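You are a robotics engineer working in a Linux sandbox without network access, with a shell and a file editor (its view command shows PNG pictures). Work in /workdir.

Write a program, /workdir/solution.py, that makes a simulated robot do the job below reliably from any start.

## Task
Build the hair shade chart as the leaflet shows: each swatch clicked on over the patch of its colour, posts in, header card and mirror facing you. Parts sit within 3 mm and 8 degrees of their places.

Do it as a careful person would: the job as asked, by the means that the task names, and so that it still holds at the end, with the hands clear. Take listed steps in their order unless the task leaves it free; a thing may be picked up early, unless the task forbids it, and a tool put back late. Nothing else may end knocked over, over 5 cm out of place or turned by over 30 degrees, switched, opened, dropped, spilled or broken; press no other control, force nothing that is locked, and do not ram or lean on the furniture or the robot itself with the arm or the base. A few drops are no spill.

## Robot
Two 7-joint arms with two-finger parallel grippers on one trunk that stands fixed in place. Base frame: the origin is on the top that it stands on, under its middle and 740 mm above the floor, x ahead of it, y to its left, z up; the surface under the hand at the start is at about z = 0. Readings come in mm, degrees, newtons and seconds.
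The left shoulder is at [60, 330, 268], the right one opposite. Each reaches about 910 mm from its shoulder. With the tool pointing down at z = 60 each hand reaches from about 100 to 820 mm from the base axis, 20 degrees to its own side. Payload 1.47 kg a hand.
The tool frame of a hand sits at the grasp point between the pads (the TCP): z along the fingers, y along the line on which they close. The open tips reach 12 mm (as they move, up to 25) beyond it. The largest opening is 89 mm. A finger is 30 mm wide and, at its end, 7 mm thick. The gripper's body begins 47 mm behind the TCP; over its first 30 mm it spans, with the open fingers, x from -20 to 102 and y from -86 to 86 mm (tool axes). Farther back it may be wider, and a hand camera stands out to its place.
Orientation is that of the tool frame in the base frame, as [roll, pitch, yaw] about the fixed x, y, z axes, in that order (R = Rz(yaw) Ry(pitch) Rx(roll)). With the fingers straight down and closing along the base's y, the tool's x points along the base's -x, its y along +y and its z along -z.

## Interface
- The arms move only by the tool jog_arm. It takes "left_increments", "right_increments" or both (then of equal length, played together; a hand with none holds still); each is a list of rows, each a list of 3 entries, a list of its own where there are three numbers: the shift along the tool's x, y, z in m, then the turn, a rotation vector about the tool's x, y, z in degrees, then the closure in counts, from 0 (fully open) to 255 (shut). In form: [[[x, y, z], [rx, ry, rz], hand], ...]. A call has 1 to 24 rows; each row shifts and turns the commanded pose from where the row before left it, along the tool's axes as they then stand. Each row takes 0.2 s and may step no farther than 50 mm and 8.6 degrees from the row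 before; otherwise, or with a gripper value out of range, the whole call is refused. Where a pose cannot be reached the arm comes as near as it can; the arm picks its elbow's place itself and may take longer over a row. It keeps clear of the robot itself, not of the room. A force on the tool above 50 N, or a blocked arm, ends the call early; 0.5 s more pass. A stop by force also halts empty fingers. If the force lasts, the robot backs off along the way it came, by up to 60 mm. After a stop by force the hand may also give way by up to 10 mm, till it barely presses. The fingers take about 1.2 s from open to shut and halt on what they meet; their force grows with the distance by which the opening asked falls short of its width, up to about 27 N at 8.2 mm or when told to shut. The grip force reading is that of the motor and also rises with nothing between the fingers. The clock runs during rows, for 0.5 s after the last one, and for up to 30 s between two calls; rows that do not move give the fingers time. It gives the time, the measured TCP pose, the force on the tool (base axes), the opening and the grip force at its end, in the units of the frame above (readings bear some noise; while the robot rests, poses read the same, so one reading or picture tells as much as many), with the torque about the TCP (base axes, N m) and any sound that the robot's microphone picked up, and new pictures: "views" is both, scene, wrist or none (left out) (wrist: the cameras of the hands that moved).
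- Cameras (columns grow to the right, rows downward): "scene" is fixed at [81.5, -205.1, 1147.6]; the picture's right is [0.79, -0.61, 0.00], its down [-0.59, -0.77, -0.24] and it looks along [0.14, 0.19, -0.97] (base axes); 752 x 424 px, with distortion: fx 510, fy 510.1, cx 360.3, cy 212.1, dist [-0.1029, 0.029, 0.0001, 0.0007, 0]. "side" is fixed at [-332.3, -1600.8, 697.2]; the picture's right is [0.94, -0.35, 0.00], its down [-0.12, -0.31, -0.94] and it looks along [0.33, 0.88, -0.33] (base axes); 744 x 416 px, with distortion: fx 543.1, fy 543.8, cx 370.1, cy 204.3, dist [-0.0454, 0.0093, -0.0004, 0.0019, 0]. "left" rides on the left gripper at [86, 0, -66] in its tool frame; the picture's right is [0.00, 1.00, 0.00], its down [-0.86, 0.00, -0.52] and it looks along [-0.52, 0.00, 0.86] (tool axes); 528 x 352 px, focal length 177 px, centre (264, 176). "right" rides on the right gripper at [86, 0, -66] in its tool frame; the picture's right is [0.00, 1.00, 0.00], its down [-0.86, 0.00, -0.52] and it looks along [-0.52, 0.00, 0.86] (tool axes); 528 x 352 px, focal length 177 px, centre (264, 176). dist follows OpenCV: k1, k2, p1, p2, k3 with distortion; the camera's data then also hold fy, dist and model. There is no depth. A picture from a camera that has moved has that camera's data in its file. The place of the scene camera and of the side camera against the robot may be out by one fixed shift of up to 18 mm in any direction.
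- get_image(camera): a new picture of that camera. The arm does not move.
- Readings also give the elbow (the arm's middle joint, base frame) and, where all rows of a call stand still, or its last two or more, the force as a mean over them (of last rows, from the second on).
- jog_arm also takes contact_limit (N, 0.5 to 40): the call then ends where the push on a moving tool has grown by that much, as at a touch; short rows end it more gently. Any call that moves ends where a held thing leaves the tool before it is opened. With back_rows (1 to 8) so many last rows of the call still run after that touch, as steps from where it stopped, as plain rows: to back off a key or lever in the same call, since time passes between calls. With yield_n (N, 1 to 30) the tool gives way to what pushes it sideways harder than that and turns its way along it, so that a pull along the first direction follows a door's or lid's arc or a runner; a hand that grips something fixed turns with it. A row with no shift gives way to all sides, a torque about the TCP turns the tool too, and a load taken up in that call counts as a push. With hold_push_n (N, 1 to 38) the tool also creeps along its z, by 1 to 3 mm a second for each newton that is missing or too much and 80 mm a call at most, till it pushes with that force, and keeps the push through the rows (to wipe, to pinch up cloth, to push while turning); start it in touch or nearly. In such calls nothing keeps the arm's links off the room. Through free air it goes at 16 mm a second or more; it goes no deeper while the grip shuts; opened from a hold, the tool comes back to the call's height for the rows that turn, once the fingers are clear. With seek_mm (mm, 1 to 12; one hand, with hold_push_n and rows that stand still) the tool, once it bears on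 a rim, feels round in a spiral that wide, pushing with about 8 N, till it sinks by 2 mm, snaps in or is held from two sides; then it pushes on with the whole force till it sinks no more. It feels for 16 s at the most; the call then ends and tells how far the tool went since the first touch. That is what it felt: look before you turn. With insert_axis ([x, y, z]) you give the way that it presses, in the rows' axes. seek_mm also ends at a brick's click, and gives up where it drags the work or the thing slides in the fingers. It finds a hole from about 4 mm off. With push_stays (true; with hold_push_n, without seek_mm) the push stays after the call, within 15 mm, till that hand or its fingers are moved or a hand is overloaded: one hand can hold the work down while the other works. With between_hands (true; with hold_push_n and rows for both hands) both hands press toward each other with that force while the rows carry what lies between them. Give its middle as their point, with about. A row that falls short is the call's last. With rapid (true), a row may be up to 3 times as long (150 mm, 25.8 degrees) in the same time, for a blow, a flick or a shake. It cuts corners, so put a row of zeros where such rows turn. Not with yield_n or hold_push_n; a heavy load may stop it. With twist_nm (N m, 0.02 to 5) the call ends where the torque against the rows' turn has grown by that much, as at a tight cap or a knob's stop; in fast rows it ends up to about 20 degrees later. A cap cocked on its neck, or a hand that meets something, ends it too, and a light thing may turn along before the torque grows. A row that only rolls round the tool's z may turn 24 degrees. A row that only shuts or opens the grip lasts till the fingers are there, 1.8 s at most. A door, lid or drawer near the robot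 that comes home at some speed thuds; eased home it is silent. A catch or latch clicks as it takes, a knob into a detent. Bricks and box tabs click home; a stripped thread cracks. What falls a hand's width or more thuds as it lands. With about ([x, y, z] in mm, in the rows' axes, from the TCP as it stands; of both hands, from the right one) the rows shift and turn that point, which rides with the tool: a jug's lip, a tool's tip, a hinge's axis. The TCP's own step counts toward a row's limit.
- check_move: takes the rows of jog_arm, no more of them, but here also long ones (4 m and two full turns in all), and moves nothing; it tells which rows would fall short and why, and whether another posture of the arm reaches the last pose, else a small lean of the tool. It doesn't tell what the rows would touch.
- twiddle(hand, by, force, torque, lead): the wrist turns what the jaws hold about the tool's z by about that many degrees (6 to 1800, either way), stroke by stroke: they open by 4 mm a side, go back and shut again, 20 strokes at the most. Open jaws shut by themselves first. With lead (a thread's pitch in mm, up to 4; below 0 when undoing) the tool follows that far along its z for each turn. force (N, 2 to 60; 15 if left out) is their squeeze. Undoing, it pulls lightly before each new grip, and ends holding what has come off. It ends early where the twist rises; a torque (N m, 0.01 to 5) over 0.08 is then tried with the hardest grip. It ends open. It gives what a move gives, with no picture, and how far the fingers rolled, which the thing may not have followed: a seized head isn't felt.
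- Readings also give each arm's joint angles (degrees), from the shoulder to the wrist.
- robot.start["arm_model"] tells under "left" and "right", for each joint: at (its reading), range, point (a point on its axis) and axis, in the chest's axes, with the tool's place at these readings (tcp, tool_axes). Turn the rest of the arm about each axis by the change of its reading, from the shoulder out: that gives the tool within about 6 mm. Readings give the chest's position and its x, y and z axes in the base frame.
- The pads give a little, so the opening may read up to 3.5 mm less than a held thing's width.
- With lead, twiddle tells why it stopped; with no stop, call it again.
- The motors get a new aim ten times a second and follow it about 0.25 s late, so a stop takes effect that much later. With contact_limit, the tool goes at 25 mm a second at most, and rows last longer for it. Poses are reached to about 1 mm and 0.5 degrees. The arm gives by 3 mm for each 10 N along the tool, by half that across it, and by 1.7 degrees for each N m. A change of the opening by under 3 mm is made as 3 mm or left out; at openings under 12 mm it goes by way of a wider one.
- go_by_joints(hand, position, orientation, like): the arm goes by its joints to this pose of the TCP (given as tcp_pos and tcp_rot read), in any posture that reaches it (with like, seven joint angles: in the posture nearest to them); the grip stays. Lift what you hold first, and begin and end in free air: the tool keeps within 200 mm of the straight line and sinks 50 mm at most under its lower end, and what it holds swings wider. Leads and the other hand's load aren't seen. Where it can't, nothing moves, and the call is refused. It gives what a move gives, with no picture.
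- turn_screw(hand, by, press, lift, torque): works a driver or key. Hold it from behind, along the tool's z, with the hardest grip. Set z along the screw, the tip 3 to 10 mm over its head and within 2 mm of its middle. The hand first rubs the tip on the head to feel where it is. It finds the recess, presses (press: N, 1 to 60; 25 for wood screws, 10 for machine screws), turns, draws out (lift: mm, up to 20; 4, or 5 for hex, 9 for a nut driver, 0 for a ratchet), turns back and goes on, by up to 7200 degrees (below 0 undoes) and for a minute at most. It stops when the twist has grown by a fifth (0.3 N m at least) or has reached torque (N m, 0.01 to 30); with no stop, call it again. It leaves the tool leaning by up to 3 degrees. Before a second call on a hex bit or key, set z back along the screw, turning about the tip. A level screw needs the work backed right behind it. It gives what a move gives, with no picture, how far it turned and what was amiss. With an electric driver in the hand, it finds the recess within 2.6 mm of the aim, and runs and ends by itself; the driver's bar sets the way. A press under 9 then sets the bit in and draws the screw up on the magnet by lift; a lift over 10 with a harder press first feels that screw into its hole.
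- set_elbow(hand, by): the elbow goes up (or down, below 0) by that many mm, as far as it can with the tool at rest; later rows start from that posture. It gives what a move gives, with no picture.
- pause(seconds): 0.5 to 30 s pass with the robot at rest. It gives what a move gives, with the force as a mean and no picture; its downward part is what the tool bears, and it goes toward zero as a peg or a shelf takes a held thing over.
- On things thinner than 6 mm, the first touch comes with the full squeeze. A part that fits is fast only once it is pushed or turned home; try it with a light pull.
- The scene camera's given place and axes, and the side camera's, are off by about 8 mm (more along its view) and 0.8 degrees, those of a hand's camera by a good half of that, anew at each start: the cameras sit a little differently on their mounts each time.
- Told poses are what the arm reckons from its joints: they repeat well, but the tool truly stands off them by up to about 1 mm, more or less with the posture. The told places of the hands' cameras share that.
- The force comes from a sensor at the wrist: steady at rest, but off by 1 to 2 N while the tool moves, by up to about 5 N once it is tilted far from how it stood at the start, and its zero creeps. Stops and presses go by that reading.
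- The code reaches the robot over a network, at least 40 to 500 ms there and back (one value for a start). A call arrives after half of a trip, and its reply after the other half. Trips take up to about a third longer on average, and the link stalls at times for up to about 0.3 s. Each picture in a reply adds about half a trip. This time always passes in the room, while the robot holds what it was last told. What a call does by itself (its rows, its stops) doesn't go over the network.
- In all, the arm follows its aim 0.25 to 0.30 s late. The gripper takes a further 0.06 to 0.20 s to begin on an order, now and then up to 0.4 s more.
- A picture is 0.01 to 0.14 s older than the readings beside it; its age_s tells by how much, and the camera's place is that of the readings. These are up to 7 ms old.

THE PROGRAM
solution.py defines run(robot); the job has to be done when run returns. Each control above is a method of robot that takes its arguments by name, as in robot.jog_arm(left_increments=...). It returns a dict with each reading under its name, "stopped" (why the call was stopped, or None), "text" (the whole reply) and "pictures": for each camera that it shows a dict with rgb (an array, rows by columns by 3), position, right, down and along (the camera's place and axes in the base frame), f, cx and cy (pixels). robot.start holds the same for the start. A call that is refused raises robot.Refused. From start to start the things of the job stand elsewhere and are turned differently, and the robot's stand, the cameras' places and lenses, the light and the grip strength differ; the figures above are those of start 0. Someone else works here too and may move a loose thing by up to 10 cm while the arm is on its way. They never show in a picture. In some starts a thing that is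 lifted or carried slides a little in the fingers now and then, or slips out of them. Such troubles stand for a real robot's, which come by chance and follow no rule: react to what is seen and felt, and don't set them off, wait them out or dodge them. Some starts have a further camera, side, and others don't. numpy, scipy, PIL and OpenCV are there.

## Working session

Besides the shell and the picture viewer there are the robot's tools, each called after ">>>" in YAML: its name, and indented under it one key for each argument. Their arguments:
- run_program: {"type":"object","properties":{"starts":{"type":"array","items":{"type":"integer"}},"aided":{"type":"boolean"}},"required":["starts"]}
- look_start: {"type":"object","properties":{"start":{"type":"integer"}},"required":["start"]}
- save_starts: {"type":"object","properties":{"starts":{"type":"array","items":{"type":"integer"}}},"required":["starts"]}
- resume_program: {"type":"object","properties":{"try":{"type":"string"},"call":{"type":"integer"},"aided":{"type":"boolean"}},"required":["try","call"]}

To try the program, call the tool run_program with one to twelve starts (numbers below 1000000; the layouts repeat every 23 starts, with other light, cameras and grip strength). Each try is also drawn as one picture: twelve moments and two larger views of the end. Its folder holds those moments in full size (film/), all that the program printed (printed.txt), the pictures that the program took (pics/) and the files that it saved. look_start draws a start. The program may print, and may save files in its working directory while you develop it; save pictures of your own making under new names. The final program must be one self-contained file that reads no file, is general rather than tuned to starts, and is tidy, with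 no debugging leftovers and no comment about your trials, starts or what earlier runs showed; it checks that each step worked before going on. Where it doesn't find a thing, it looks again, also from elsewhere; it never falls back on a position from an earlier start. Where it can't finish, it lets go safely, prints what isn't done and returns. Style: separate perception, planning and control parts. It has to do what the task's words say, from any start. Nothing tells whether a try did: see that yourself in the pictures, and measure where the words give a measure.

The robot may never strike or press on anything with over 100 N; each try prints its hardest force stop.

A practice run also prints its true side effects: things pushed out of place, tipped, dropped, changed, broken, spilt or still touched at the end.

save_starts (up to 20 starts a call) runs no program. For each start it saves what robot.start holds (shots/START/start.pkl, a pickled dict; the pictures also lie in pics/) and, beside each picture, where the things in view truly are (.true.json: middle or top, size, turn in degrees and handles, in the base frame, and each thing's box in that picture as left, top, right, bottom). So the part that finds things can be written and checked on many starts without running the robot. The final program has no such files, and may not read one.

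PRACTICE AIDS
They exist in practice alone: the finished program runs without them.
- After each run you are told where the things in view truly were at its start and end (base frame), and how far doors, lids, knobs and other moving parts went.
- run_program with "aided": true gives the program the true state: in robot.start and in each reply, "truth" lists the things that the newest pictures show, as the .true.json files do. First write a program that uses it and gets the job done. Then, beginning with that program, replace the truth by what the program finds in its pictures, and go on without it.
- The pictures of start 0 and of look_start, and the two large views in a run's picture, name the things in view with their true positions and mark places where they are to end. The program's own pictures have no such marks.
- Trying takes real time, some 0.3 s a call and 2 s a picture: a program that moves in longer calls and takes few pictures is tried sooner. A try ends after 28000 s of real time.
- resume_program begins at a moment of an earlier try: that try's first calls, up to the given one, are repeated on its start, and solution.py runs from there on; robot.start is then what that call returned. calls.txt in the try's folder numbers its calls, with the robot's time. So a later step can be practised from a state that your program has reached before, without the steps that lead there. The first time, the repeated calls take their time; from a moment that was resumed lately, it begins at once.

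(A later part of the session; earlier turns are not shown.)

```bash
cd /workdir && cat src/e_planning.py src/f_planner.py
```

```text
# =============================================================================
# Planning
# =============================================================================

CAMERA_MOUNT = shift(86, 0, -66) @ turn(y=-31.1) @ turn(z=90)  # the hand's camera in the tool frame
DOWN = turn(y=180)  # fingers down, closing along y
GAZE = turn(y=-18) @ DOWN @ turn(z=90)  # a camera that has what lies below it clear of the fingers
OPEN = 88.8
ELBOWS = (0, -35, 35, -70, 70)  # angles of the third joint that are tried
FOLDS = ((-45, 0, 125, 0, 100), (-15, 0, 105, 0, 90), (-40, 0, 90, 0, 100))  # joints 2 to 6 of an arm held high
MAST = np.concatenate([beads(*capsule) for capsule in MAST_CAPSULES])


@dataclass(eq=False)
class Viewpoint:
    arm: 'Arm'
    posture: np.ndarray
    camera: np.ndarray


class Arm:
    """The joints and the body of one arm.  Postures are given as rows of seven angles."""

    def __init__(self, side, start):
        model = start['arm_model'][side]
        chest = shift(*start['chest position'])
        chest[:3, :3] = np.array(start['chest axes']).T
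        self.side, self.rest, self.limits = side, np.array(model['at']), np.array(model['range'])
        self.points, self.axes = carry(chest, model['point']), unit(np.array(model['axis']) @ chest[:3, :3].T)
        self.tcp = shift(*model['tcp'])
        self.tcp[:3, :3] = Rotation.from_matrix(np.array(model['tool_axes']).T).as_matrix()
        self.tcp = chest @ self.tcp
        self.spins = np.zeros((7, 4, 4))
        for spin, point, axis in zip(self.spins, self.points, self.axes):
            spin[:3, :3] = np.cross(np.eye(3), axis)
            spin[:3, 3] = np.cross(point, axis)
        self.foot, self.sense = self.points[0] * [1, 1, 0], np.sign(self.axes[0, 2])
        upright = self.frames(np.zeros((1, 7)))[0]
        spheres, links = [], []
        for link, *capsule in ARM_CAPSULES:
            for *centre, radius in beads(*capsule):
                spheres.append([*carry(inverse(upright[link]), self.foot + np.multiply(centre, [1, self.sense, 1])), radius])
                links.append(link)
        self.spheres, self.links = np.array(spheres), np.array(links)
        self.posture, self.opening, self.load = self.rest, OPEN, None  # kept up to date by the control

    def frames(self, postures):
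        """How each link has moved from the posture of the arm's model."""
        angles = np.radians(postures - self.rest)[..., None, None]
        steps = np.eye(4) + np.sin(angles) * self.spins + (1 - np.cos(angles)) * (self.spins @ self.spins)
        frames = [np.broadcast_to(np.eye(4), steps[:, 0].shape)]
        for joint in range(7):
            frames.append(frames[-1] @ steps[:, joint])
        return np.stack(frames, 1)

    def tool(self, postures):
        return self.frames(postures)[:, -1] @ self.tcp

    def body(self, postures, opening, load=None):
        """Centres, radii and link numbers of the spheres of the arm, the hand and its load (link 8)."""
        hand = hand_spheres(opening)
        load = np.zeros((0, 4)) if load is None else load
        carried = np.r_[hand, load]
        centres = np.r_[self.spheres[:, :3], carry(self.tcp, carried[:, :3])]
        links = np.r_[self.links, np.full(len(hand), 7), np.full(len(load), 8)]
        frames = self.frames(postures)
        moved = [centres[links == link] @ frames[:, min(link, 7), :3, :3].swapaxes(1, 2) + frames[:, min(link, 7), None, :3, 3]
                 for link in range(9)]
        return np.concatenate(moved, 1), np.r_[self.spheres[:, 3], carried[:, 3]], links

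    def spheres_now(self, first, last):
        """The larger spheres (x, y, z, radius) of some links of the arm as it stands."""
        centres, radii, links = self.body(self.posture[None], self.opening, self.load)
        return np.c_[centres[0], radii][(links >= first) & (links <= last) & ((radii > 5) | (links == 8))]

    def seeds(self, poses, elbow):
        """Postures with the elbow up from which to search for these tool poses."""
        wrist = poses[:, :3, 3] - 250 * poses[:, :3, 2] - self.foot
        postures = np.tile([0.0, 0, 0, 110, 0, 70, 0], (len(poses), 1))
        postures[:, 0], postures[:, 2] = self.sense * np.degrees(np.arctan2(wrist[:, 1], wrist[:, 0])) - 0.7 * elbow, elbow
        across = np.einsum('nij,ni->nj', self.tool(postures)[:, :3, :3], poses[:, :3, 0])
        roll = np.sign(self.axes[6] @ self.tcp[:3, 2])
        postures[:, 6] = roll * np.degrees(np.arctan2(across[:, 1], across[:, 0]))
        return postures

    def solve(self, poses, seeds):
        """Postures for tool poses with the third joint as in the seeds, and which of them are good."""
        postures, errors = np.array(seeds, float), np.full(len(poses), np.inf)
        for _ in range(30):
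            busy = np.flatnonzero(errors > 0.1)
            if not len(busy):
                break
            frames = self.frames(postures[busy])
            tool, goal = frames[:, -1] @ self.tcp, poses[busy]
            axes = (frames[:, :7, :3, :3] @ self.axes[:, :, None])[..., 0]
            points = (frames[:, :7, :3, :3] @ self.points[:, :, None])[..., 0] + frames[:, :7, :3, 3]
            effect = np.concatenate([np.cross(axes, tool[:, None, :3, 3] - points), 250 * axes], -1)
            effect[:, 2] = 0
            miss = np.c_[goal[:, :3, 3] - tool[:, :3, 3], 125 * np.cross(tool[:, :3, :3], goal[:, :3, :3], axis=1).sum(2)]
            errors[busy] = np.linalg.norm((goal - tool)[:, :3] * [100, 100, 100, 1], axis=(1, 2))
            step = np.degrees(effect @ np.linalg.solve(effect.swapaxes(1, 2) @ effect + 100 * np.eye(6), miss[..., None]))[..., 0]
            postures[busy] += step * 25 / np.maximum(np.abs(step).max(1, keepdims=True), 25)
        postures[:, 6] = (postures[:, 6] + 180) % 360 - 180
        return postures, (errors < 1) & (self.slack(postures) > 10)

    def slack(self, postures):
        """How many degrees the nearest joint limit is away."""
        return np.minimum(postures - self.limits[:, 0], self.limits[:, 1] - postures).min(-1)


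def way_through(postures):
    return np.concatenate([np.linspace(*ends, 4) for ends in zip(postures, postures[1:])])


class Planner:
    """Finds postures and ways that keep the arms clear of the room and of each other."""

    MARGIN = 12.0  # what a hand or its load keeps free in passing

    def __init__(self, world, arms):
        self.world, self.arms, self.chance = world, arms, np.random.default_rng(0)
        self.trunk = np.concatenate([MAST] + [beads(arm.foot + [12, 0, low], arm.foot + [12, 0, high], radius)
                                              for arm in arms for low, high, radius in ((0, 70, 64), (110, 200, 53))])

    def other(self, arm):
        return self.arms[arm is self.arms[0]]

    def clearance(self, arm, postures, opening, load=None, touched=(), alone=False):
        """The least free distance in each posture.

        The fingers and the load may come near the touched things, if any, and then
        near the table too.  When alone, the other arm counts as parked away.
        """
        centres, radii, links = arm.body(postures, opening, load)
        fine = (links == 8) | (radii < 6)
        radii = radii + np.where(links < 7, 10, np.where(fine, 0, 3))
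        moving, inner, outer = links >= 3, links <= 2, links >= 5
        gaps = [self.world.gap(centres[:, chosen].reshape(-1, 3), ignore, not ignore).reshape(len(postures), -1) - radii[chosen]
                for chosen, ignore in ((fine, touched), (moving & ~fine, ()))]
        other = self.other(arm)
        fixed = np.r_[self.trunk, other.spheres_now(0, 1), other.spheres_now(2, 0 if alone else 8) + [0, 0, 0, 15]]
        to_fixed = (cdist(centres[:, moving].reshape(-1, 3), fixed[:, :3]) - fixed[:, 3]).min(1)
        gaps.append(to_fixed.reshape(len(postures), -1) - radii[moving] - np.where(links[moving] == 8, 0, 6))
        to_own = np.linalg.norm(centres[:, outer, None] - centres[:, None, inner], axis=-1) - radii[inner]
        gaps.append(to_own.min(2) - radii[outer] + 8)
        return np.concatenate(gaps, 1).min(1)

    def free_postures(self, arm, poses):
        """For each pose of the open hand the plainest posture in free air, and which poses have one."""
        found, done = np.zeros((len(poses), 7)), np.zeros(len(poses), bool)
        near = np.linalg.norm(poses[:, :3, 3] - 150 * poses[:, :3, 2] - arm.points[1], axis=1) < 800
        for elbow in ELBOWS:
            left = np.flatnonzero(near & ~done)
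            postures, good = arm.solve(poses[left], arm.seeds(poses[left], elbow))
            if good.any():
                good[good] = self.clearance(arm, postures[good], OPEN, alone=True) > self.MARGIN
            found[left[good]], done[left[good]] = postures[good], True
        return found, done

    @staticmethod
    def travel(first, second):
        return np.linalg.norm((first - second) * [1, 1, 0.7, 0.7, 0.4, 0.4, 0.3], axis=-1)

    def passable(self, arm, first, second):
        """Whether the straight way by the joints is clear; near its ends it need only get no tighter."""
        postures = np.linspace(first, second, int(self.travel(first, second)) + 3)
        clear = self.clearance(arm, postures, arm.opening, arm.load)
        gone = np.r_[0, np.linalg.norm(np.diff(arm.tool(postures)[:, :3, 3], axis=0), axis=1).cumsum()]
        needed = np.minimum(self.MARGIN, np.minimum(clear[0] + 0.1 * gone, clear[-1] + 0.1 * (gone[-1] - gone)))
        return (clear > needed - 2).all()

    def route(self, arm, goal):
        """Postures that lead the arm to a goal, each within an easy step of the last; None if there are none."""
        if self.clearance(arm, goal[None], arm.opening, arm.load)[0] < -6:
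            return None
        ends = np.array([arm.posture, goal])
        offsets = [(0, 0, rise) for rise in (50, 110, 200, 300)] + [(x, y, 60) for x, y in circle(60, 6)]
        beside, good = arm.solve(np.array([shift(*offset) @ tool for offset in offsets for tool in arm.tool(ends)]),
                                 np.tile(ends, (len(offsets), 1)))
        folded = [np.r_[turned, shape, ends[:, 6].mean()] for turned in np.linspace(*ends[:, 0], 3) for shape in FOLDS]
        stops = np.r_[beside[good], folded]
        scattered = self.chance.normal(stops[self.chance.integers(len(stops), size=80)], (30, 20, 25, 20, 20, 20, 20))
        way = self.shortest_way(arm, ends, stops) or self.shortest_way(arm, ends, np.r_[stops, scattered[arm.slack(scattered) > 12]])
        return way and [posture for step in zip(way, way[1:]) for posture in self.split(arm, *step)]

    def shortest_way(self, arm, ends, stops):
        """A list of postures from one end to the other by way of some of the stops; None if none is found."""
        stops = np.r_[ends, stops[self.clearance(arm, stops, arm.opening, arm.load) > self.MARGIN]]
        costs, tried = self.travel(stops[:, None], stops) + 20, set()
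        while len(tried) < 200:
            lengths, before = dijkstra(costs, indices=0, return_predecessors=True)
            if np.isinf(lengths[1]):
                break
            way = [1]
            while way[0]:
                way.insert(0, before[way[0]])
            for step in zip(way, way[1:]):
                if step not in tried:
                    tried.add(step)
                    if not self.passable(arm, *stops[list(step)]):
                        costs[step] = costs[step[::-1]] = np.inf
                        break
            else:
                return list(stops[way])
        return None

    def split(self, arm, first, second):
        """Halve a step until the tool stays near its straight line."""
        path = arm.tool(np.linspace(first, second, 9))[:, :3, 3]
        bulge = np.linalg.norm(path - np.linspace(path[0], path[-1], 9), axis=1).max()
        if bulge < 130 and path[:, 2].min() > path[[0, -1], 2].min() - 30:
            return [second]
        middle = (first + second) / 2
        return self.split(arm, first, middle) + self.split(arm, middle, second)

    def room(self, arm, postures, others):
        """How far the spheres of the other arm, in each of its postures, stay from an arm in all of its own."""
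        centres, radii, _ = arm.body(np.asarray(postures), OPEN, arm.load)
        other_centres, other_radii, links = self.other(arm).body(np.asarray(others), OPEN)
        big, other_big = radii > 6, (links >= 2) & (other_radii > 6)
        gaps = cdist(other_centres[:, other_big].reshape(-1, 3), centres[:, big].reshape(-1, 3)) - np.tile(radii[big], len(postures))
        return gaps.min(1).reshape(len(others), -1) - other_radii[other_big]

    def parkings(self, arm):
        """Postures in which an arm can wait, held high."""
        parkings = np.array([np.r_[turned, shape, 0] for turned in range(-150, 91, 20) for shape in FOLDS])
        return parkings[self.clearance(arm, parkings, OPEN, arm.load, alone=True) > self.MARGIN]

    def best_parkings(self, idle, postures):
        """Parkings that leave the other arm room in some postures and on its way through them, the best one first."""
        arm, parkings = self.other(idle), self.parkings(idle)
        at_work = self.room(arm, postures, parkings).min(1).clip(max=60)
        on_way = self.room(arm, way_through([arm.posture, *postures]), parkings).clip(max=220)
        crowding = 30 * np.log(np.exp(-on_way / 30).mean(1))
        return parkings[np.argsort(0.2 * self.travel(parkings, idle.posture) + crowding - 5 * at_work)]

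    def viewpoints(self, cameras, arms):
        """The postures that bring the camera of one of the arms to some of these poses."""
        options = []
        for arm in arms:
            postures, good = self.free_postures(arm, cameras @ inverse(CAMERA_MOUNT))
            options += [Viewpoint(arm, posture, camera) for posture, camera in zip(postures[good], cameras[good])]
        return options

    def high_viewpoints(self):
        """Views down on the table from above everything that stands on it."""
        places = grid(np.arange(-100, 800, 150), np.arange(-750, 751, 150))
        return self.viewpoints(np.array([flat(x, y, yaw) @ shift(z=420) @ GAZE for x, y in places[self.world.inside(places) > 60]
                                         for yaw in range(0, 360, 60)]), self.arms)

    def viewpoints_on(self, points, arms, distances, slants):
        """Views from all round that show most of some points, a little above the picture's middle."""
        cameras = [shift(*points.mean(0)) @ turn(z=yaw) @ turn(y=-slant) @ shift(z=distance) @ GAZE
                   for yaw, distance, slant in grid(range(0, 360, 30), distances, slants)]
        return [view for view in self.viewpoints(np.array(cameras), arms) if self.in_sight(view, points).mean() > 0.7]

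    def in_sight(self, view, points):
        """Which points a viewpoint will show, clear of the fingers, the robot's body and the large things."""
        seen = carry(inverse(view.camera), points)
        across, down = seen[:, :2].T / np.maximum(seen[:, 2], 1)
        centres, radii, links = view.arm.body(view.posture[None], OPEN)
        spheres = np.r_[np.c_[centres[0], radii][links < 7], self.other(view.arm).spheres_now(0, 1), MAST]
        eye = view.camera[:3, 3]
        framed = (np.abs(across) < 1.4) & (down > -0.92) & (down < 0.12)
        return framed & ~blocked(eye, unit(points - eye), spheres) & ~self.world.hides(eye, points)
```

```bash
cd /workdir && cat src/g_grips.py src/h_control.py
```

```text
# ---- gripping and carrying parts --------------------------------------------

class Grip:
    """A pinch on a part: at the origin of a frame, along its y, with the hand leaning about that line."""

    def __init__(self, frame, width, lean, cost, play=15):
        self.tool = frame @ turn(y=lean) @ DOWN @ shift(z=10 - finger_tip(width))
        self.width, self.cost = width, cost + (lean / 12) ** 2
        self.opening, self.release = (width + play, max(width + 8, 16)) if width else (0, 0)

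    def hover(self, pose, rise=None):
        """The tool backed away from the part; by default until it is above all small things."""
        tool = pose @ self.tool
        tip = carry(tool, (0, 0, finger_tip(self.width)))
        way_out = unit([0, 0, 1] - tool[2, 1] * tool[:3, 1])  # upwards along the pads
        return shift(*way_out * (max(60, (122 - tip[2]) / way_out[2]) if rise is None else rise)) @ tool


def grips(frame, width, leans, cost=0.0, play=15):
    """Pinches with the camera on either side."""
    return [Grip(frame @ turn(z=yaw), width, lean, cost, play) for yaw in (0, 180) for lean in leans]


def lowest_corner(lean):
    """Where the leaning fingers reach lowest, in the frame of their grip."""
    return carry(turn(y=lean), (15 * np.sign(lean), 0, -10))


def swatch_grips(leans, cost=0.0, play=15):
    """The head is held by its sides, with the fingertips just above its underside."""
    return [grip for lean in leans for grip in grips(shift(z=3 - lowest_corner(lean)[2]) @ turn(z=90), 26, [lean], cost, play)]


def post_grips(yaw, width, cost):
    """The column is held by the middle of the fingers or, where room is scarce, by their leading halves."""
    frame = shift(z=72) @ turn(z=yaw)
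    return grips(frame, width, LEANS, cost) + [Grip(frame @ turn(z=side) @ shift(9 * np.sign(lean), 0, 8), width, lean, cost + 5, 10)
                                               for side in (0, 180) for lean in LEANS[1:]]


def touches(spot, cost):
    """The tips of the shut fingers on a spot."""
    return [Grip(shift(*spot) @ turn(z=yaw) @ shift(*-lowest_corner(lean)), 0, lean, cost)
            for lean in LEANS[:7] for yaw in range(0, 360, 45)]


LEANS = (0, 15, -15, 28, -28, 40, -40, 52)
GRIPS = {
    SWATCH: swatch_grips(LEANS) + swatch_grips(LEANS[:5], cost=8, play=8),
    POST: post_grips(0, 16, cost=0) + post_grips(90, 20, cost=1),
    MIRROR: grips(shift(*DISC[:3, 3]) @ turn(z=90), 58, LEANS) + grips(DISC @ shift(z=10), 8, LEANS, cost=6, play=24),
    CARD: [grip for along in (0, -40, 40) for grip in grips(shift(along, 0, 66), 5, LEANS[:5], abs(along) / 5, play=27)]}
PRESSES = touches((0, 0, 18), 0)  # on a swatch's head
DRAGS = PRESSES + touches((0, -36, 13), 4)  # on its head or on its hair
FEET = [(x, y, 6, 9) for x, y in grid((-8, 8), (-8, 8))]
FILLINGS = {SWATCH: beads((0, 0, 9), (0, -50, 9), 15),
            POST: np.r_[beads((0, 0, 30), (0, 0, 96), 13), FEET],
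            MIRROR: np.r_[[(*DISC[:3, 3], 30), (0, 0, 28, 12)], FEET],
            CARD: np.concatenate([beads((-102, 0, z), (102, 0, z), 8) for z in (6, 42, 79)])}
LIFTS = {SWATCH: 52, POST: 52, MIRROR: 52, CARD: 105}  # how high above its place a part is carried


# Where a fallen part can be pinched: a frame with the fingers closing along y, the width, and points of the faces' outline.
HEAD = grid([0], np.linspace(-11, 11, 7), np.linspace(2, 16, 5))
COLUMN = grid([0], [0], np.linspace(66, 86, 5))
PINCHES = {SWATCH: ((shift(z=9) @ turn(z=90), 26, HEAD), (shift(z=9) @ turn(x=90), 18, grid(*[np.linspace(-11, 11, 7)] * 2, [9]))),
           POST: ((shift(z=76), 16, np.r_[COLUMN - [6, 0, 0], COLUMN + [6, 0, 0]]),
                  (shift(z=76) @ turn(z=90), 20, np.r_[COLUMN - [0, 6, 0], COLUMN + [0, 6, 0]])),
           MIRROR: ((shift(*DISC[:3, 3]) @ turn(z=90), 58, carry(DISC, grid([0], np.linspace(-3, 3, 5), (-3, 0, 3)))),)}
# The tilts at which a fallen part is let go, the best first.  A swatch that lies on its side or upside down is first
# stood on its head's end.  The last of these tilts leave it to settle by itself.
RIGHTINGS = {SWATCH: ([np.eye(4), turn(x=-35)], [turn(x=-98), turn(x=-90) @ turn(z=10), turn(x=-90) @ turn(z=-10)]),
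             POST: ([np.eye(4)],), MIRROR: ([np.eye(4)],)}


def load_of(solid, held):
    """Spheres in the tool frame that fill a part which sits in the hand with a pose."""
    return np.c_[carry(held, FILLINGS[solid][:, :3]), FILLINGS[solid][:, 3]]


@dataclass
class Reach:
    """How a hand comes down on a part and lifts it."""
    cost: float
    postures: np.ndarray  # from hovering (first) by the grip to the lifted part (last)


@dataclass
class Transfer:
    cost: float
    arm: Arm
    grip: Grip
    goal: np.ndarray
    pick: Reach
    place: Reach


class Errand:
    """Plans how a part gets to its goal: directly, or by way of a stop where it is gripped anew."""

    EASY = 18.0  # a transfer that costs no more is taken as it is

    def __init__(self, planner, part, failed=()):
        self.planner, self.world, self.part, self.failed = planner, planner.world, part, list(failed)
        self.reaches = {}
        self.parkings = {arm: planner.parkings(planner.other(arm)) for arm in planner.arms}

    def reach(self, arm, grip, pose, opening):
        key = arm, grip, pose.tobytes(), opening
        if key not in self.reaches:
            self.reaches[key] = self.find_reach(arm, grip, pose, opening)
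        return self.reaches[key]

    def find_reach(self, arm, grip, pose, opening):
        part, board = self.part, self.world.board
        top, bottom = grip.hover(pose), grip.hover(pose, 0)
        tools = np.array([shift(*share * (top - bottom)[:3, 3]) @ bottom for share in (1, 0.7, 0.45, 0.2, 0)]
                         + [shift(z=share * LIFTS[part.solid]) @ bottom for share in (0.5, 1)])
        corners = carry(pose, part.solid.corners)
        touched = [part, board] if corners[:, 2].min() > SOCKET_FLOOR - 2 else [part]
        holders = touched + [thing for thing in self.world.things if thing.gap(corners).min() < 4]
        load, best = load_of(part.solid, inverse(grip.tool)) if grip.width else None, None
        for elbow in ELBOWS:
            if best and best.cost <= abs(elbow) / 12:
                break
            postures, good = arm.solve(tools, arm.seeds(tools, elbow))
            if good.all() and np.ptp(postures, axis=0).max() < 60:
                clear = min(self.planner.clearance(arm, postures[:5], opening, None, touched, alone=True).min(),
                            self.planner.clearance(arm, postures[5:], grip.width, load, holders, alone=True).min() + 5,
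                            self.planner.room(arm, postures[::2], self.parkings[arm]).min(1).max() - 30)
                cost = abs(elbow) / 12 + 2 * max(0, 9 - clear) + 0.5 * max(0, 25 - arm.slack(postures).min())
                if clear > 1 and (not best or cost < best.cost):
                    best = Reach(cost, postures)
        return best

    def direct(self, start, goals, choices, limit=np.inf):
        """The cheapest transfer from a pose to one of some goals; None if there is none within a cost."""
        options = [(grip.cost + 6 * self.failed.count((arm, grip)) + np.linalg.norm(start[:3, 3] - arm.foot) / 400, arm, grip)
                   for arm in self.planner.arms for grip in choices]
        best = None
        for cost, arm, grip in sorted(options, key=lambda option: option[0]):
            pick = cost < limit and self.reach(arm, grip, start, grip.opening)
            for goal in goals if pick and cost + pick.cost < limit else ():
                place = self.reach(arm, grip, goal, grip.release)
                total = cost + pick.cost + place.cost if place else np.inf
                if total < limit:
                    best, limit = Transfer(total, arm, grip, goal, pick, place), total
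        return best

    def room_around(self, places):
        """The free distance around places on the table, the part itself aside."""
        points = np.c_[places[:, :2], np.full(len(places), 9)]
        robot = (cdist(points, self.planner.trunk[:, :3]) - self.planner.trunk[:, 3]).min(1)
        return np.min([self.world.gap(points, [self.part], table=False), self.world.inside(points), robot], 0)

    def free_stops(self, tilt=np.eye(4)):
        """Poses of the part with room all round, those near it and near the board first."""
        places = grid(*[np.arange(low, high, 30) for low, high in zip(self.world.outline.min(0), self.world.outline.max(0))])
        room = np.minimum(self.room_around(places), cdist(places, [arm.foot[:2] for arm in self.planner.arms]).min(1) - 150)
        away = cdist(places, [self.part.pose[:2, 3], self.world.board.pose[:2, 3]]).sum(1)
        spots = []
        for index in np.argsort(away - 8 * np.minimum(room, 90)):
            if room[index] > 55 and all(np.linalg.norm(places[index] - spot) > 90 for spot in spots):
                spots.append(places[index])
        return [flat(*spot, heading(self.part.pose) + yaw) @ resting(self.part.solid, tilt)
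                for spot in spots[:8] for yaw in (0, 45, -45, 90, -90, 135, -135, 180)]

    def drag_stops(self):
        """Poses to which a swatch can be dragged in a straight line, the roomiest first."""
        outline = carry(self.part.pose, grid((-13, 13), np.linspace(-62, 13, 6), [0]))
        room, stops = self.room_around(outline).min(), []
        for step in np.concatenate([circle(length, 16) for length in (30, 55, 80)]):
            rooms = [self.room_around(outline[:, :2] + share * step).min() for share in np.linspace(0.2, 1, 5)]
            if min(rooms) > min(room, 8):
                stops.append((np.linalg.norm(step) / 5 - rooms[-1], shift(*step) @ self.part.pose))
        return [stop for _, stop in sorted(stops, key=lambda stop: stop[0])]

    def detour(self, best, stops, choices, goals=None):
        """A much cheaper transfer than the best so far, to a stop from where the part is easy to take to its goals, or just to take."""
        limit = best.cost - 5 if best else np.inf
        for stop in stops:
            if limit < self.EASY:
                break
            first = self.direct(self.part.pose, [stop], choices, limit)
            if first and self.direct(stop, goals or [stop], GRIPS[self.part.solid], self.EASY - 4):
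                best, limit = first, first.cost - 5
        return best

    def best_pinch(self, start, end, frame, width, face, lean, play):
        """The grip with a lean that covers most of a face, with the hand clear at the start and at the end; None if there is none."""
        options = [Grip(frame @ turn(y=lean) @ shift(aside, 0, back) @ turn(y=-lean), width, lean, 0, play)
                   for aside, back in grid((0, -6, 6, -12, 12), range(-2, 20, 2))]
        hand = np.r_[hand_spheres(width), hand_spheres(width + play)]
        radii = hand[:, 3] + np.where(hand[:, 3] < 6, 2, 5)
        centres = np.array([carry(grip.tool, hand[:, :3]) for grip in options])
        gaps = np.minimum(self.world.gap(carry(start, centres).reshape(-1, 3), [self.part]).reshape(len(options), -1), carry(end, centres)[..., 2])
        on_pads = np.array([carry(inverse(grip.tool), face) for grip in options])
        covered = ((np.abs(on_pads[..., 0]) < 14) & (np.abs(on_pads[..., 2] - finger_tip(width) + 16) < 15)).mean(1) * (gaps > radii).all(1)
        best = options[covered.argmax()]
        best.cost += 20 * (1 - covered.max()) + (15 - play) / 2
        return best if covered.max() > 0.25 else None

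    def turning_grips(self, start, tilt):
        """Grips that can take the part from a pose and set it on the table with a tilt."""
        end, found = resting(self.part.solid, tilt), []
        for frame, width, face in PINCHES[self.part.solid]:
            if abs((start @ frame)[2, 1]) < 0.6 and abs((end @ frame)[2, 1]) < 0.01:
                for side in (0, 180):
                    pinch = frame @ turn(z=side)
                    first, last = (np.degrees(np.arctan2(*(pose @ pinch)[2, [0, 2]])) for pose in (start, end))
                    for lean, play in grid((0, -15, 15, -25, 25, -33, 33, -45, 45, -56, 56), (15, 8)):
                        last_lean = (first + lean - last + 180) % 360 - 180
                        grip = abs(last_lean) < 86 and self.best_pinch(start, end, pinch @ turn(y=first), width, face, lean, play)
                        if grip:
                            grip.cost += (last_lean / 16) ** 2
                            found.append(grip)
        return sorted(found, key=lambda grip: grip.cost)[:8]

    def righting(self, start):
        """A transfer that leaves a fallen part on the table, upright or nearer to it; None if there is none."""
        for tilts in RIGHTINGS[self.part.solid]:
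            best = None
            for tilt in tilts:
                best = self.direct(start, self.free_stops(tilt), self.turning_grips(start, tilt), best.cost if best else np.inf) or best
            if best:
                return best
        return None

    def recovery(self):
        """The next transfer of a fallen part: a righting, else one that takes it as it lies to where it can be righted."""
        start = self.part.pose
        tilt = max(LYING[self.part.solid], key=lambda tilt: tilt[2, :3] @ start[2, :3])
        best = self.righting(start)
        choices = [] if best else self.turning_grips(start, tilt)
        for stop in self.free_stops(tilt) if choices else ():
            first = self.direct(start, [stop], choices)
            if first and self.righting(stop):
                return first
        return best

    def plan(self, goals):
        """The next transfer of the part; None if it cannot be brought to any of the goals."""
        solid = self.part.solid
        if solid is not CARD and self.part.fallen:
            return self.recovery()
        best = self.direct(self.part.pose, goals, GRIPS[solid])
        if solid is not CARD:
            best = self.detour(best, self.free_stops(), GRIPS[solid], goals)
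        if solid is SWATCH:
            best = self.detour(best, self.drag_stops(), DRAGS)
        return best


# =============================================================================
# Control
# =============================================================================


class Trouble(Exception):
    """A step did not work out; what it was after may be tried again."""


class Hand:
    """Moves one arm and reads its sensors."""

    WIDTHS, COUNTS = (0, 4.8, 15.6, 26.4, 36.4, 54.4, 71.6, OPEN), (255, 240, 210, 180, 150, 100, 50, 0)

    def __init__(self, rig, arm):
        self.rig, self.arm, self.side = rig, arm, arm.side
        self.closure = 0
        self.camera_error = np.eye(4)
        self.aim = self.pose  # the pose that the arm was last told

    def reading(self, name):
        return np.array(self.rig.reply[f'{self.side}_{name}'], float)

    @property
    def pose(self):
        pose = shift(*self.reading('tcp_pos'))
        pose[:3, :3] = Rotation.from_euler('xyz', self.reading('tcp_rot'), degrees=True).as_matrix()
        return pose

    def go_by_joints(self, posture):
        """Go straight by the joints; tells whether the robot took the call."""
        goal = self.arm.tool(posture[None])[0]
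        angles = Rotation.from_matrix(goal[:3, :3]).as_euler('xyz', degrees=True)
        try:
            stopped = self.rig.call('go_by_joints', hand=self.side, position=goal[:3, 3].tolist(),
                                    orientation=angles.tolist(), like=posture.tolist())['stopped']
        except self.rig.robot.Refused:
            return False
        self.aim = self.pose if stopped else goal
        if stopped:
            raise Trouble(f'the {self.side} arm was stopped on its way')
        return True

    def go(self, posture):
        """Go to a posture.  Where the robot refuses, go part of the way, and the rest by rows; turn back if they fall short."""
        for share in (0.5, 0.5, None):
            if self.go_by_joints(posture):
                return
            if share:
                self.go_by_joints(self.arm.posture + share * (posture - self.arm.posture))
        start = self.aim
        steps = int(np.abs(posture - self.arm.posture).sum() / 3) + 2
        if not self.follow(self.arm.tool(np.linspace(self.arm.posture, posture, steps)[1:])):
            self.feel(start)
            raise Trouble(f'the {self.side} arm cannot get to where it should')

    def jog(self, steps, **options):
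        """Play rows of jog_arm, each given as a shift and a rotation vector."""
        rows = [[(step[:3] / 1000).tolist(), step[3:].tolist(), self.closure] for step in steps]
        return self.rig.call('jog_arm', **{f'{self.side}_increments': rows}, **options)

    def follow(self, poses, **options):
        """Go through poses that lie close together; tells whether the hand got to the last without being stopped."""
        steps = [untwist(inverse(before) @ after) for before, after in zip([self.aim, *poses], poses)]
        arrived = all(not self.jog(steps[first:first + 24], **options)['stopped'] for first in range(0, len(steps), 24))
        arrived = arrived and not any('out of reach' in key for key in self.rig.reply) and apart(self.pose, poses[-1])[0] < 5
        self.aim = poses[-1] if arrived else self.pose
        return arrived

    def feel(self, goal, stride=30.0, **options):
        """Go straight towards a pose; tells whether the hand got there."""
        step = untwist(inverse(self.aim) @ goal)
        count = int(max(np.linalg.norm(step[:3]) / stride, np.linalg.norm(step[3:]) / 6)) + 1
        return self.follow([self.aim @ twist(step * (done + 1) / count) for done in range(count)], **options)

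    def move(self, goal, stride=30.0, **options):
        if not self.feel(goal, stride, **options):
            raise Trouble(f'the {self.side} hand was stopped')

    def press(self, force, **options):
        """Push straight down; gives the reply."""
        reply = self.jog(np.zeros((8, 6)), hold_push_n=force, insert_axis=(-self.aim[2, :3]).tolist(), **options)
        self.aim = self.pose
        return reply

    def set_opening(self, width):
        closure = int(np.interp(width, self.WIDTHS, self.COUNTS))
        if closure != self.closure:
            self.closure = closure
            self.jog(np.zeros((1, 6)))

    def picture(self):
        shot = self.rig.robot.get_image(camera=self.side)['pictures'][self.side]
        return self.rig.picture(shot, self)


class Rig:
    """The robot: both hands, and the planner that keeps them clear."""

    def __init__(self, robot, world):
        self.robot, self.reply = robot, robot.start
        arms = [Arm(side, robot.start) for side in ('left', 'right')]
        self.hands = {arm: Hand(self, arm) for arm in arms}
        self.planner = Planner(world, arms)
        self.take(robot.start)

    def take(self, reply):
        self.reply = reply
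        for arm, hand in self.hands.items():
            arm.posture, arm.opening = hand.reading('joint angles'), float(hand.reading('gripper_width'))
        return reply

    def call(self, name, **arguments):
        return self.take(getattr(self.robot, name)(**arguments))

    def picture(self, shot, hand=None):
        """Make a picture from a shot of a hand's camera, or of a fixed one."""
        spheres = [arm.spheres_now(0, 6 if other is hand else 7) for arm, other in self.hands.items()]
        pieces = [carry(other.pose, corners) for arm, other in self.hands.items() for corners in hand_pieces(arm.opening)]
        return Picture(shot, hand and hand.side, np.concatenate([MAST, *spheres]), pieces,
                       hand.camera_error if hand else np.eye(4))

    def travel(self, arm, posture):
        """Bring an arm to a posture by a clear way; tells whether there was one."""
        route = self.planner.route(arm, posture)
        for stop in route or ():
            self.hands[arm].go(stop)
        return route is not None

    def park(self, idle, postures):
        """Take an arm out of the way of the other one's postures."""
        for parking in self.planner.best_parkings(idle, postures)[:4]:
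            if self.planner.travel(parking, idle.posture) < 8 or self.travel(idle, parking):
                return

    def bring(self, arm, *postures, room=60):
        """Bring an arm to the first of some postures, with room around all of them."""
        idle = self.planner.other(arm)
        rooms = self.planner.room(arm, [arm.posture], [idle.posture]).min(), room + 5
        if any(self.planner.room(arm, way, [idle.posture]).min() < needed
               for way, needed in ((postures, room), (way_through([arm.posture, postures[0]]), min(rooms) - 5))):
            if rooms[0] < 90:
                self.park(arm, [idle.posture])
            self.park(idle, postures)
        if not self.travel(arm, postures[0]):
            self.park(arm, [idle.posture])
            self.park(idle, postures)
            if not self.travel(arm, postures[0]):
                raise Trouble(f'there is no clear way for the {arm.side} arm')
```

```bash
cd /workdir && cat src/i_lookout.py src/j_job.py
```

```text
class Lookout:
    """Moves the hands' cameras about and keeps the world up to date."""

    def __init__(self, rig, world):
        self.rig, self.planner, self.world = rig, rig.planner, world

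    def visit(self, view):
        """A picture from a viewpoint; None if it cannot be reached."""
        hand = self.rig.hands[view.arm]
        try:
            hand.set_opening(OPEN)
            self.rig.bring(view.arm, view.posture, room=120)
        except Trouble:
            return None
        return hand.picture()

    def scan(self, spots=None):
        """Pictures from on high until each spot, by default of the whole table, has been seen from two places."""
        if spots is None:
            spots = grid(np.arange(-150, 900, 35), np.arange(-850, 851, 35), [0])
            spots = spots[cdist(spots, [arm.foot for arm in self.planner.arms]).min(1) < 780]

        def near(eye):
            return np.linalg.norm(spots[:, :2] - eye[:2], axis=1) < 430

        def gain(view):
            seen = sum((shown * (1 + (np.linalg.norm(eye - view.camera[:3, 3]) < 140)) for eye, shown in covered), 0)
            return (sights[view] * wanted * np.maximum(2 - seen, 0)).sum() - self.planner.travel(view.posture, view.arm.posture) / 20

        sights = {view: self.planner.in_sight(view, spots) & near(view.camera[:3, 3]) for view in self.planner.high_viewpoints()}
        pictures, covered = [], []
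        while sights and len(pictures) < 14:
            wanted = self.world.inside(spots) > 10
            view = max(sights, key=gain)
            if gain(view) < 15:
                break
            del sights[view]
            picture = self.visit(view)
            if picture:
                self.world.widen(picture)
                pictures.append(picture)
                covered.append((picture.eye, picture.shows(picture.project(spots)) & near(picture.eye)))
        return pictures

    def look_at(self, points, count, arms=None, distances=(230, 300), slants=(15, 35)):
        """Pictures of some points from directions that differ as much as they can."""
        def merit(view):
            novelty = min([apart(view.camera, picture.pose)[1] for picture in pictures] + [120])
            return novelty - self.planner.travel(view.posture, view.arm.posture) / 4 - view.camera[2, 3] / 10

        views, pictures = self.planner.viewpoints_on(points, arms or self.planner.arms, distances, slants), []
        for _ in range(count + 3):
            if views and len(pictures) < count:
                view = max(views, key=merit)
                views.remove(view)
                pictures += filter(None, [self.visit(view)])
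        return pictures

    def calibrate(self, pictures):
        """Find how each camera sits on its hand, and correct the pictures and the board's pose."""
        board, steps = self.world.board, []
        for hand in self.rig.hands.values():
            own = [picture for picture in pictures if picture.side == hand.side]
            error, pose, met = calibrate(board.pose, own)
            if met > 0.7:
                hand.camera_error = error
                steps.append(untwist(inverse(board.pose) @ pose))
                for picture in own:
                    picture.mount(error)
        if steps:
            board.pose = board.pose @ twist(np.mean(steps, 0))

    def find_furniture(self, pictures):
        """Start the world anew with the board, the leaflet, and the rack with the card."""
        world = self.world
        pose = find_board(world, pictures)
        if pose is None:
            raise Trouble('the board was not found')
        world.board = Thing('board', BOARD, pose)
        world.things = [world.board]
        self.calibrate(pictures)
        for name, solid, heights in (('leaflet', LEAFLET, (20, 100)), ('rack', RACK, (8,))):
            pose = find_large(world, pictures, solid, heights)
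            if pose is None:
                raise Trouble(f'the {name} was not found')
            world.things.append(Thing(name, solid, pose))
        pose = find_card(pose, pictures)
        if pose is None:
            raise Trouble('the header card was not found')
        world.things.append(Thing('header card', CARD, pose))

    def survey(self):
        """Find everything on the table; gives the pictures that were taken."""
        world, start = self.world, self.rig.robot.start['pictures']
        pictures = [self.rig.picture(start[hand.side], hand) for hand in self.rig.hands.values()]
        for picture in pictures + [self.rig.picture(start['scene'])]:
            world.widen(picture)
        for hand in self.rig.hands.values():
            hand.move(shift(z=max(0, world.TALLEST + 40 - hand.pose[2, 3])) @ hand.pose)
        for attempts_left in (2, 1, 0):
            pictures += self.scan()
            try:
                self.find_furniture(pictures)
            except Trouble:
                if attempts_left:
                    continue
                raise
            parts = find_parts(world, pictures, PART_COUNTS)
            if len(parts) == sum(PART_COUNTS.values()):
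                break
        world.things += parts
        world.things += find_clutter(world, pictures)
        world.floor = 0
        spots = carry(world.board.pose, [(*patch, BOARD_TOP) for patch in PATCHES + POST_SOCKETS])
        for arm in self.planner.arms:
            pictures += self.look_at(spots, 3, [arm])
        self.calibrate(pictures)
        for part in parts:
            part.pose = refine(part.solid, part.pose, pictures, reaches=FINE, others=world.besides(part))[0]
            part.colour = colour_of(part.solid, part.pose, pictures)
        return pictures

    def look_around(self, place, reach, distances):
        """Three pictures of the table around a place."""
        pictures = self.look_at(place * [1, 1, 0] + grid((-reach, 0, reach), (-reach, 0, reach), [10]), 3, distances=distances)
        for picture in pictures:
            register(self.world, picture)
        return pictures

    def locate(self, part, lost):
        """Seek a part around its last place, then everywhere; gives its pose, or None, and the pictures.

        Other parts whose places turn out to be empty are added to the lost ones.
        """
        world, guess = self.world, replace(part)
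        for around in (carry(part.pose, part.solid.middle), None):
            pictures = self.scan() if around is None else self.look_around(around, 90, (280, 350))
            for closer in (False, True):
                lost += world.missed_in(pictures)
                world.things = world.besides(*lost)
                guess.pose, met = find_stray(world, pictures, guess, around)
                if met > (0.68 if closer else 0.8) and (closer or not guess.fallen):
                    return guess.pose, pictures
                if not closer:
                    around = carry(guess.pose, part.solid.middle)
                    pictures = self.look_around(around, 40, (190, 240)) + pictures[:3]
        return None, pictures

    def search(self, lost):
        """Find loose parts again; those that are not found are dropped from the world."""
        world, lost = self.world, list(lost)
        world.things, world.floor = world.besides(*lost), POST_HEIGHT
        while lost:
            part = lost[0]
            pose, pictures = self.locate(part, lost)
            if pose is not None:
                if part.solid is SWATCH and pose[2, 2] > 0.8:
                    colour = colour_of(SWATCH, pose, pictures)
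                    part = min((other for other in lost if other.solid is SWATCH),
                               key=lambda other: np.linalg.norm((other.colour - colour) * [0.3, 1, 1]))
                part.pose, part.fitted = pose, False
                world.things.append(part)
            lost.remove(part)
        world.floor = 0

    def confirm(self, part, picture):
        """Check in a close picture that a part and its neighbours are still where they were, else find them."""
        world, pose = self.world, part.pose
        lost = world.missed_in([picture])
        if part.solid is CARD:
            pose = refine(CARD, pose, [picture], (2, 1, 0, 2, 0, 0.5), FINE, pose, world.besides(part))[0]
        elif picture.shows(picture.project(part.corners)).mean() > 0.6:
            turns = (0, 90) if part.solid is POST and not part.fallen else (0,)
            others = world.before(part, [picture]) if part.fallen else world.besides(part)
            pose, met = best_turn(part.solid, pose, [picture], turns, others=others)
            lost += [part] * bool(met < (0.4 if part.fallen else 0.55) and part not in lost)
        if lost:
            self.search(lost)
            return False
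        distance, angle = apart(pose, part.pose)
        part.pose = pose
        return distance < 6 and angle < 8

    def inspect(self, parts):
        """Look at fitted parts from several sides, and find again those that do not sit in their places."""
        pictures = self.look_at(np.concatenate([part.corners for part in parts]), 3, distances=(300, 380))
        for picture in pictures:
            register(self.world, picture)
        amiss = [part for part in parts if not sits(self.world, part, pictures)]
        for part in amiss:
            part.fitted = False
        if any(part.solid is not CARD for part in amiss):
            self.search([part for part in amiss if part.solid is not CARD])


class Fitter:
    """Picks parts up and fits them to the board."""

    TOUCH = 5.0  # the force in N that counts as meeting something

    def __init__(self, rig, world, lookout):
        self.rig, self.planner, self.world, self.lookout = rig, rig.planner, world, lookout
        self.hand = self.part = self.grip = None  # the hand at work, if any, and what it is after
        self.held = None  # the part's pose in the tool frame

    # ---- handling

    def approach(self, part, transfer):
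        """Bring the fingers down to a part; tells whether it was where the plan has it."""
        hand, grip = self.rig.hands[transfer.arm], transfer.grip
        hand.set_opening(grip.opening)
        self.rig.bring(hand.arm, *transfer.pick.postures[::2], room=100)
        if not part.fitted and not self.lookout.confirm(part, hand.picture()):
            return False
        self.hand, self.part, self.grip, self.held = hand, part, grip, inverse(grip.tool)
        hand.move(grip.hover(part.pose))
        hand.move(grip.hover(part.pose, 0 if grip.width else 4), contact_limit=self.TOUCH)
        return True

    def lift(self):
        hand, part = self.hand, self.part
        hand.set_opening(0)
        if abs(hand.arm.opening - self.grip.width) > 2.5:
            raise Trouble(f'the fingers did not close on the {part.name}')
        self.world.things.remove(part)
        hand.arm.load = load_of(part.solid, self.held)
        self.bring_part(shift(z=LIFTS[part.solid]) @ hand.aim @ self.held, stride=15)

    def holds(self):
        return self.hand.arm.load is not None and abs(self.hand.arm.opening - self.grip.width) < 2.5

    def check_hold(self):
        self.part.pose = self.hand.pose @ self.held
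        if not self.holds():
            raise Trouble(f'the {self.part.name} slipped out')

    def bring_part(self, pose, **options):
        """Move the held part straight to a pose; tells whether it got there untouched."""
        arrived = self.hand.feel(pose @ inverse(self.held), **options)
        self.check_hold()
        return arrived

    def set_down(self):
        """Lower the held part until it rests on something."""
        pose = self.hand.aim @ self.held
        self.bring_part(shift(z=-2 - carry(pose, self.part.solid.corners)[:, 2].min()) @ pose, contact_limit=3)

    def let_go(self):
        """Open the fingers and back away from the part."""
        hand, part, grip = self.hand, self.part, self.grip
        hand.set_opening(max(grip.release, hand.arm.opening))
        if part not in self.world.things:
            self.world.things.append(part)
        hand.arm.load = self.hand = None
        hand.feel(shift(*(grip.hover(part.pose) - grip.hover(part.pose, 0))[:3, 3]) @ hand.aim)

    def give_up(self, transfer):
        """After a trouble, put back what the hand holds and get it clear."""
        if self.hand:
            self.part.pose = self.hand.pose @ self.held
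            with suppress(Trouble):
                self.check_hold()
                self.bring_part(shift(z=max(0, transfer.goal[2, 3] + LIFTS[self.part.solid] - self.part.pose[2, 3])) @ self.part.pose)
                self.rig.bring(transfer.arm, *transfer.pick.postures[::-2])
            with suppress(Trouble):
                self.check_hold()
                self.set_down()
            self.let_go()

    def drag(self, part, goal):
        """Press on a swatch with the fingertips and draw it over the table."""
        hand = self.hand
        hand.feel(shift(z=-9) @ hand.aim, stride=2, contact_limit=3)
        hand.feel(shift(*(goal - part.pose)[:3, 3]) @ hand.aim, stride=4, hold_push_n=5, insert_axis=(-hand.aim[2, :3]).tolist())
        part.pose = hand.pose @ self.held
        self.let_go()
        self.lookout.search([part])

    # ---- sighting

    def post_watcher(self):
        """Bring the free hand to where its camera sees the held part from the side; None if it cannot get there."""
        busy, part = self.hand.arm, self.part
        arm, closing = self.planner.other(busy), self.hand.pose[:3, 1]
        spots = carry(part.pose, part.solid.corners * [1, 1, 0.5])
        views = self.planner.viewpoints_on(spots, [arm], (200, 270, 340), (45, 60))

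        def merit(view):
            sight = view.camera[:3, 3] - part.pose[:3, 3]
            return abs(unit(sight) @ closing) - np.linalg.norm(sight) / 800

        self.rig.hands[arm].set_opening(OPEN)
        for view in sorted(views, key=merit, reverse=True):
            room = self.planner.room(busy, [busy.posture], [view.posture]).min()
            if room > 45 and self.rig.travel(arm, view.posture):
                return self.rig.hands[arm]
        return None

    def sight(self, watcher=None):
        """Measure how the held part stands to the board; tells whether it showed well."""
        part, pictures = self.part, [hand.picture() for hand in (self.hand, watcher) if hand]
        tool = [register(self.world, picture, part) for picture in pictures][0] @ self.hand.pose
        pose, met = fit_in_hand(part.solid, tool @ inverse(self.grip.tool), tool, pictures)
        if met > 0.5:
            part.pose, self.held = pose, inverse(self.hand.pose) @ pose
        return met > 0.6

    # ---- fitting

    def insert(self, goal, attempt):
        """Sight the part above its goal and make attempts, the later ones a little to the side.

        A swatch is first sighted by its own hand's camera alone.
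        """
        if self.part.solid is SWATCH and self.sight() and attempt(goal):
            return
        watcher = None
        for aside in ((0, 0), (0, 0), *circle(1.5, 4)):
            self.bring_part(shift(z=LIFTS[self.part.solid]) @ goal)
            watcher = watcher or self.post_watcher()
            self.sight(watcher)
            if attempt(goal @ shift(*aside)):
                return
        raise Trouble(f'the {self.part.name} did not go into its place')

    def click_on(self, goal):
        """Press a swatch onto its peg; tells whether it went on."""
        self.bring_part(shift(z=PEG_HEIGHT + 2) @ goal, contact_limit=self.TOUCH)
        self.part.clicked = 'snap' in str(self.hand.press(24, seek_mm=4).get('heard'))
        self.check_hold()
        return self.part.clicked or self.part.pose[2, 3] < goal[2, 3] + 1.5

    def press_home(self, part):
        """Press with the shut fingers on a swatch that sits on its peg but was not heard to click."""
        transfer = Errand(self.planner, part).direct(part.pose, [part.pose], PRESSES)
        if transfer and self.approach(part, transfer):
            self.hand.press(30)
            self.let_go()

    def plug_in(self, goal):
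        """Lower the foot of a post or of the mirror into its socket; tells whether it went in."""
        self.bring_part(shift(z=BOARD_TOP - SOCKET_FLOOR + 6) @ goal, contact_limit=self.TOUCH)
        self.bring_part(shift(z=-2) @ goal, stride=3, contact_limit=8)
        return self.part.pose[2, 3] < goal[2, 3] + 4

    def lead_in(self, mouth, watcher):
        """Lead the card into the tops of the grooves, one corner after the other; tells whether it went freely."""
        def tipped(along, height, angle):
            return mouth @ shift(along - 108, 0, height) @ turn(y=-angle) @ shift(108)

        for height in (10, 5):
            self.bring_part(tipped(2.5, height, 4), stride=10)
            self.sight(watcher)
        unloaded = self.hand.reading('wrist_torque')
        for step in ((2.5, -4, 4), (2.5, -9, 4), (-3, -9, 4), (-3, -9, 1.2), (-3, -9, 0), (0, -12, 0), (0, -18, 0)):
            self.bring_part(tipped(*step), stride=4, contact_limit=3)
            if np.linalg.norm(self.hand.reading('wrist_torque') - unloaded) > 0.17:
                self.bring_part(shift(z=mouth[2, 3] + 20 - self.part.pose[2, 3]) @ self.part.pose, stride=10)
                return False
        return True

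    def slide_in(self, goal):
        """Bring the card down between the posts."""
        watcher = self.post_watcher()
        if not watcher:
            raise Trouble('no camera can be brought to face the header card')
        if not any(self.lead_in(goal @ shift(z=POST_HEIGHT - GROOVE_FLOOR), watcher) for _ in range(4)):
            raise Trouble('the header card did not go into the grooves')
        self.bring_part(shift(z=3) @ goal, stride=4, contact_limit=8)
        self.bring_part(shift(z=-1) @ goal, stride=2, contact_limit=2)

    def deliver(self, part, transfer, final):
        """Carry the held part to the goal of a transfer and leave it there."""
        self.rig.bring(transfer.arm, *transfer.place.postures[::-2])
        self.check_hold()
        if not final:
            self.set_down()
        elif part.solid is CARD:
            self.slide_in(transfer.goal)
        else:
            self.insert(transfer.goal, self.click_on if part.solid is SWATCH else self.plug_in)
        part.pose = transfer.goal
        self.let_go()
        if final:
            picture = self.rig.hands[transfer.arm].picture()
            register(self.world, picture)
            if part.solid is not CARD and not sits(self.world, part, [picture]):
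                raise Trouble(f'the {part.name} does not sit in its place')
            part.fitted = True
            if part.solid is SWATCH and not part.clicked:
                self.press_home(part)

    def fit(self, part, goals):
        """Bring a part to one of its goal poses, trying again after each trouble."""
        failed = []
        for _ in range(10):
            if part not in self.world.things:
                raise Trouble(f'the {part.name} is lost')
            transfer = Errand(self.planner, part, failed).plan(goals)
            if transfer is None:
                raise Trouble(f'no hand can bring the {part.name} to its place')
            try:
                if not self.approach(part, transfer):
                    continue
                if transfer.grip.width:
                    self.lift()
                    self.deliver(part, transfer, any(transfer.goal is goal for goal in goals))
                else:
                    self.drag(part, transfer.goal)
            except Trouble:
                failed.append((transfer.arm, transfer.grip))
                self.give_up(transfer)
                if not part.fitted:
                    self.lookout.search([part])
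            if part.fitted:
                return
        raise Trouble(f'the {part.name} could not be fitted')


# =============================================================================
# The job
# =============================================================================


def list_steps(world, pictures):
    """Each part with the poses in which it may end, in the leaflet's order."""
    board = world.board.pose
    swatches, posts, cards, mirrors = ([thing for thing in world.things if thing.solid is solid]
                                       for solid in (SWATCH, POST, CARD, MIRROR))
    patches = np.array([colour_at(carry(board, PATCH_SPOTS + [*patch, 0]), pictures) for patch in PATCHES])
    pegs = pair_colours(np.array([swatch.colour for swatch in swatches]), patches)
    steps = []
    for peg, swatch in sorted(zip(pegs, swatches), key=lambda pair: pair[0]):
        swatch.name = f'swatch for patch {peg + 1}'
        steps.append((swatch, [board @ shift(*PEGS[peg], BOARD_TOP)]))
    posts.sort(key=lambda post: carry(inverse(board), post.pose[:3, 3])[0])
    steps += [(post, [board @ shift(*socket, SOCKET_FLOOR) @ turn(z=yaw) for yaw in (0, 180)])
              for post, socket in zip(posts, POST_SOCKETS)]
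    steps += [(card, [board @ shift(0, POST_SOCKETS[0][1], SOCKET_FLOOR + GROOVE_FLOOR)]) for card in cards]
    return steps + [(mirror, [board @ shift(*MIRROR_SOCKET, SOCKET_FLOOR)]) for mirror in mirrors]


def build(fitter, steps):
    """Fit the parts that are not yet in their places, going on past those that fail."""
    for part, goals in steps:
        posts_in = sum(other.fitted for other, _ in steps if other.solid is POST) == len(POST_SOCKETS)
        if not part.fitted and (posts_in or part.solid is not CARD):
            try:
                fitter.fit(part, goals)
            except Trouble as trouble:
                print(f'Trouble: {trouble}.')


def run(robot):
    world = World()
    rig = Rig(robot, world)
    lookout = Lookout(rig, world)
    fitter = Fitter(rig, world, lookout)
    try:
        steps = list_steps(world, lookout.survey())
        for _ in range(2):
            build(fitter, steps)
            lookout.inspect([part for part, _ in steps if part.fitted])
            if all(part.fitted for part, _ in steps):
                break
    except Trouble as trouble:
        print(f'Not done: {trouble}.')
        return
    left = [part.name for part, _ in steps if not part.fitted]
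    print(f'Not fitted: {", ".join(left)}.' if left else 'The chart is built.')
```

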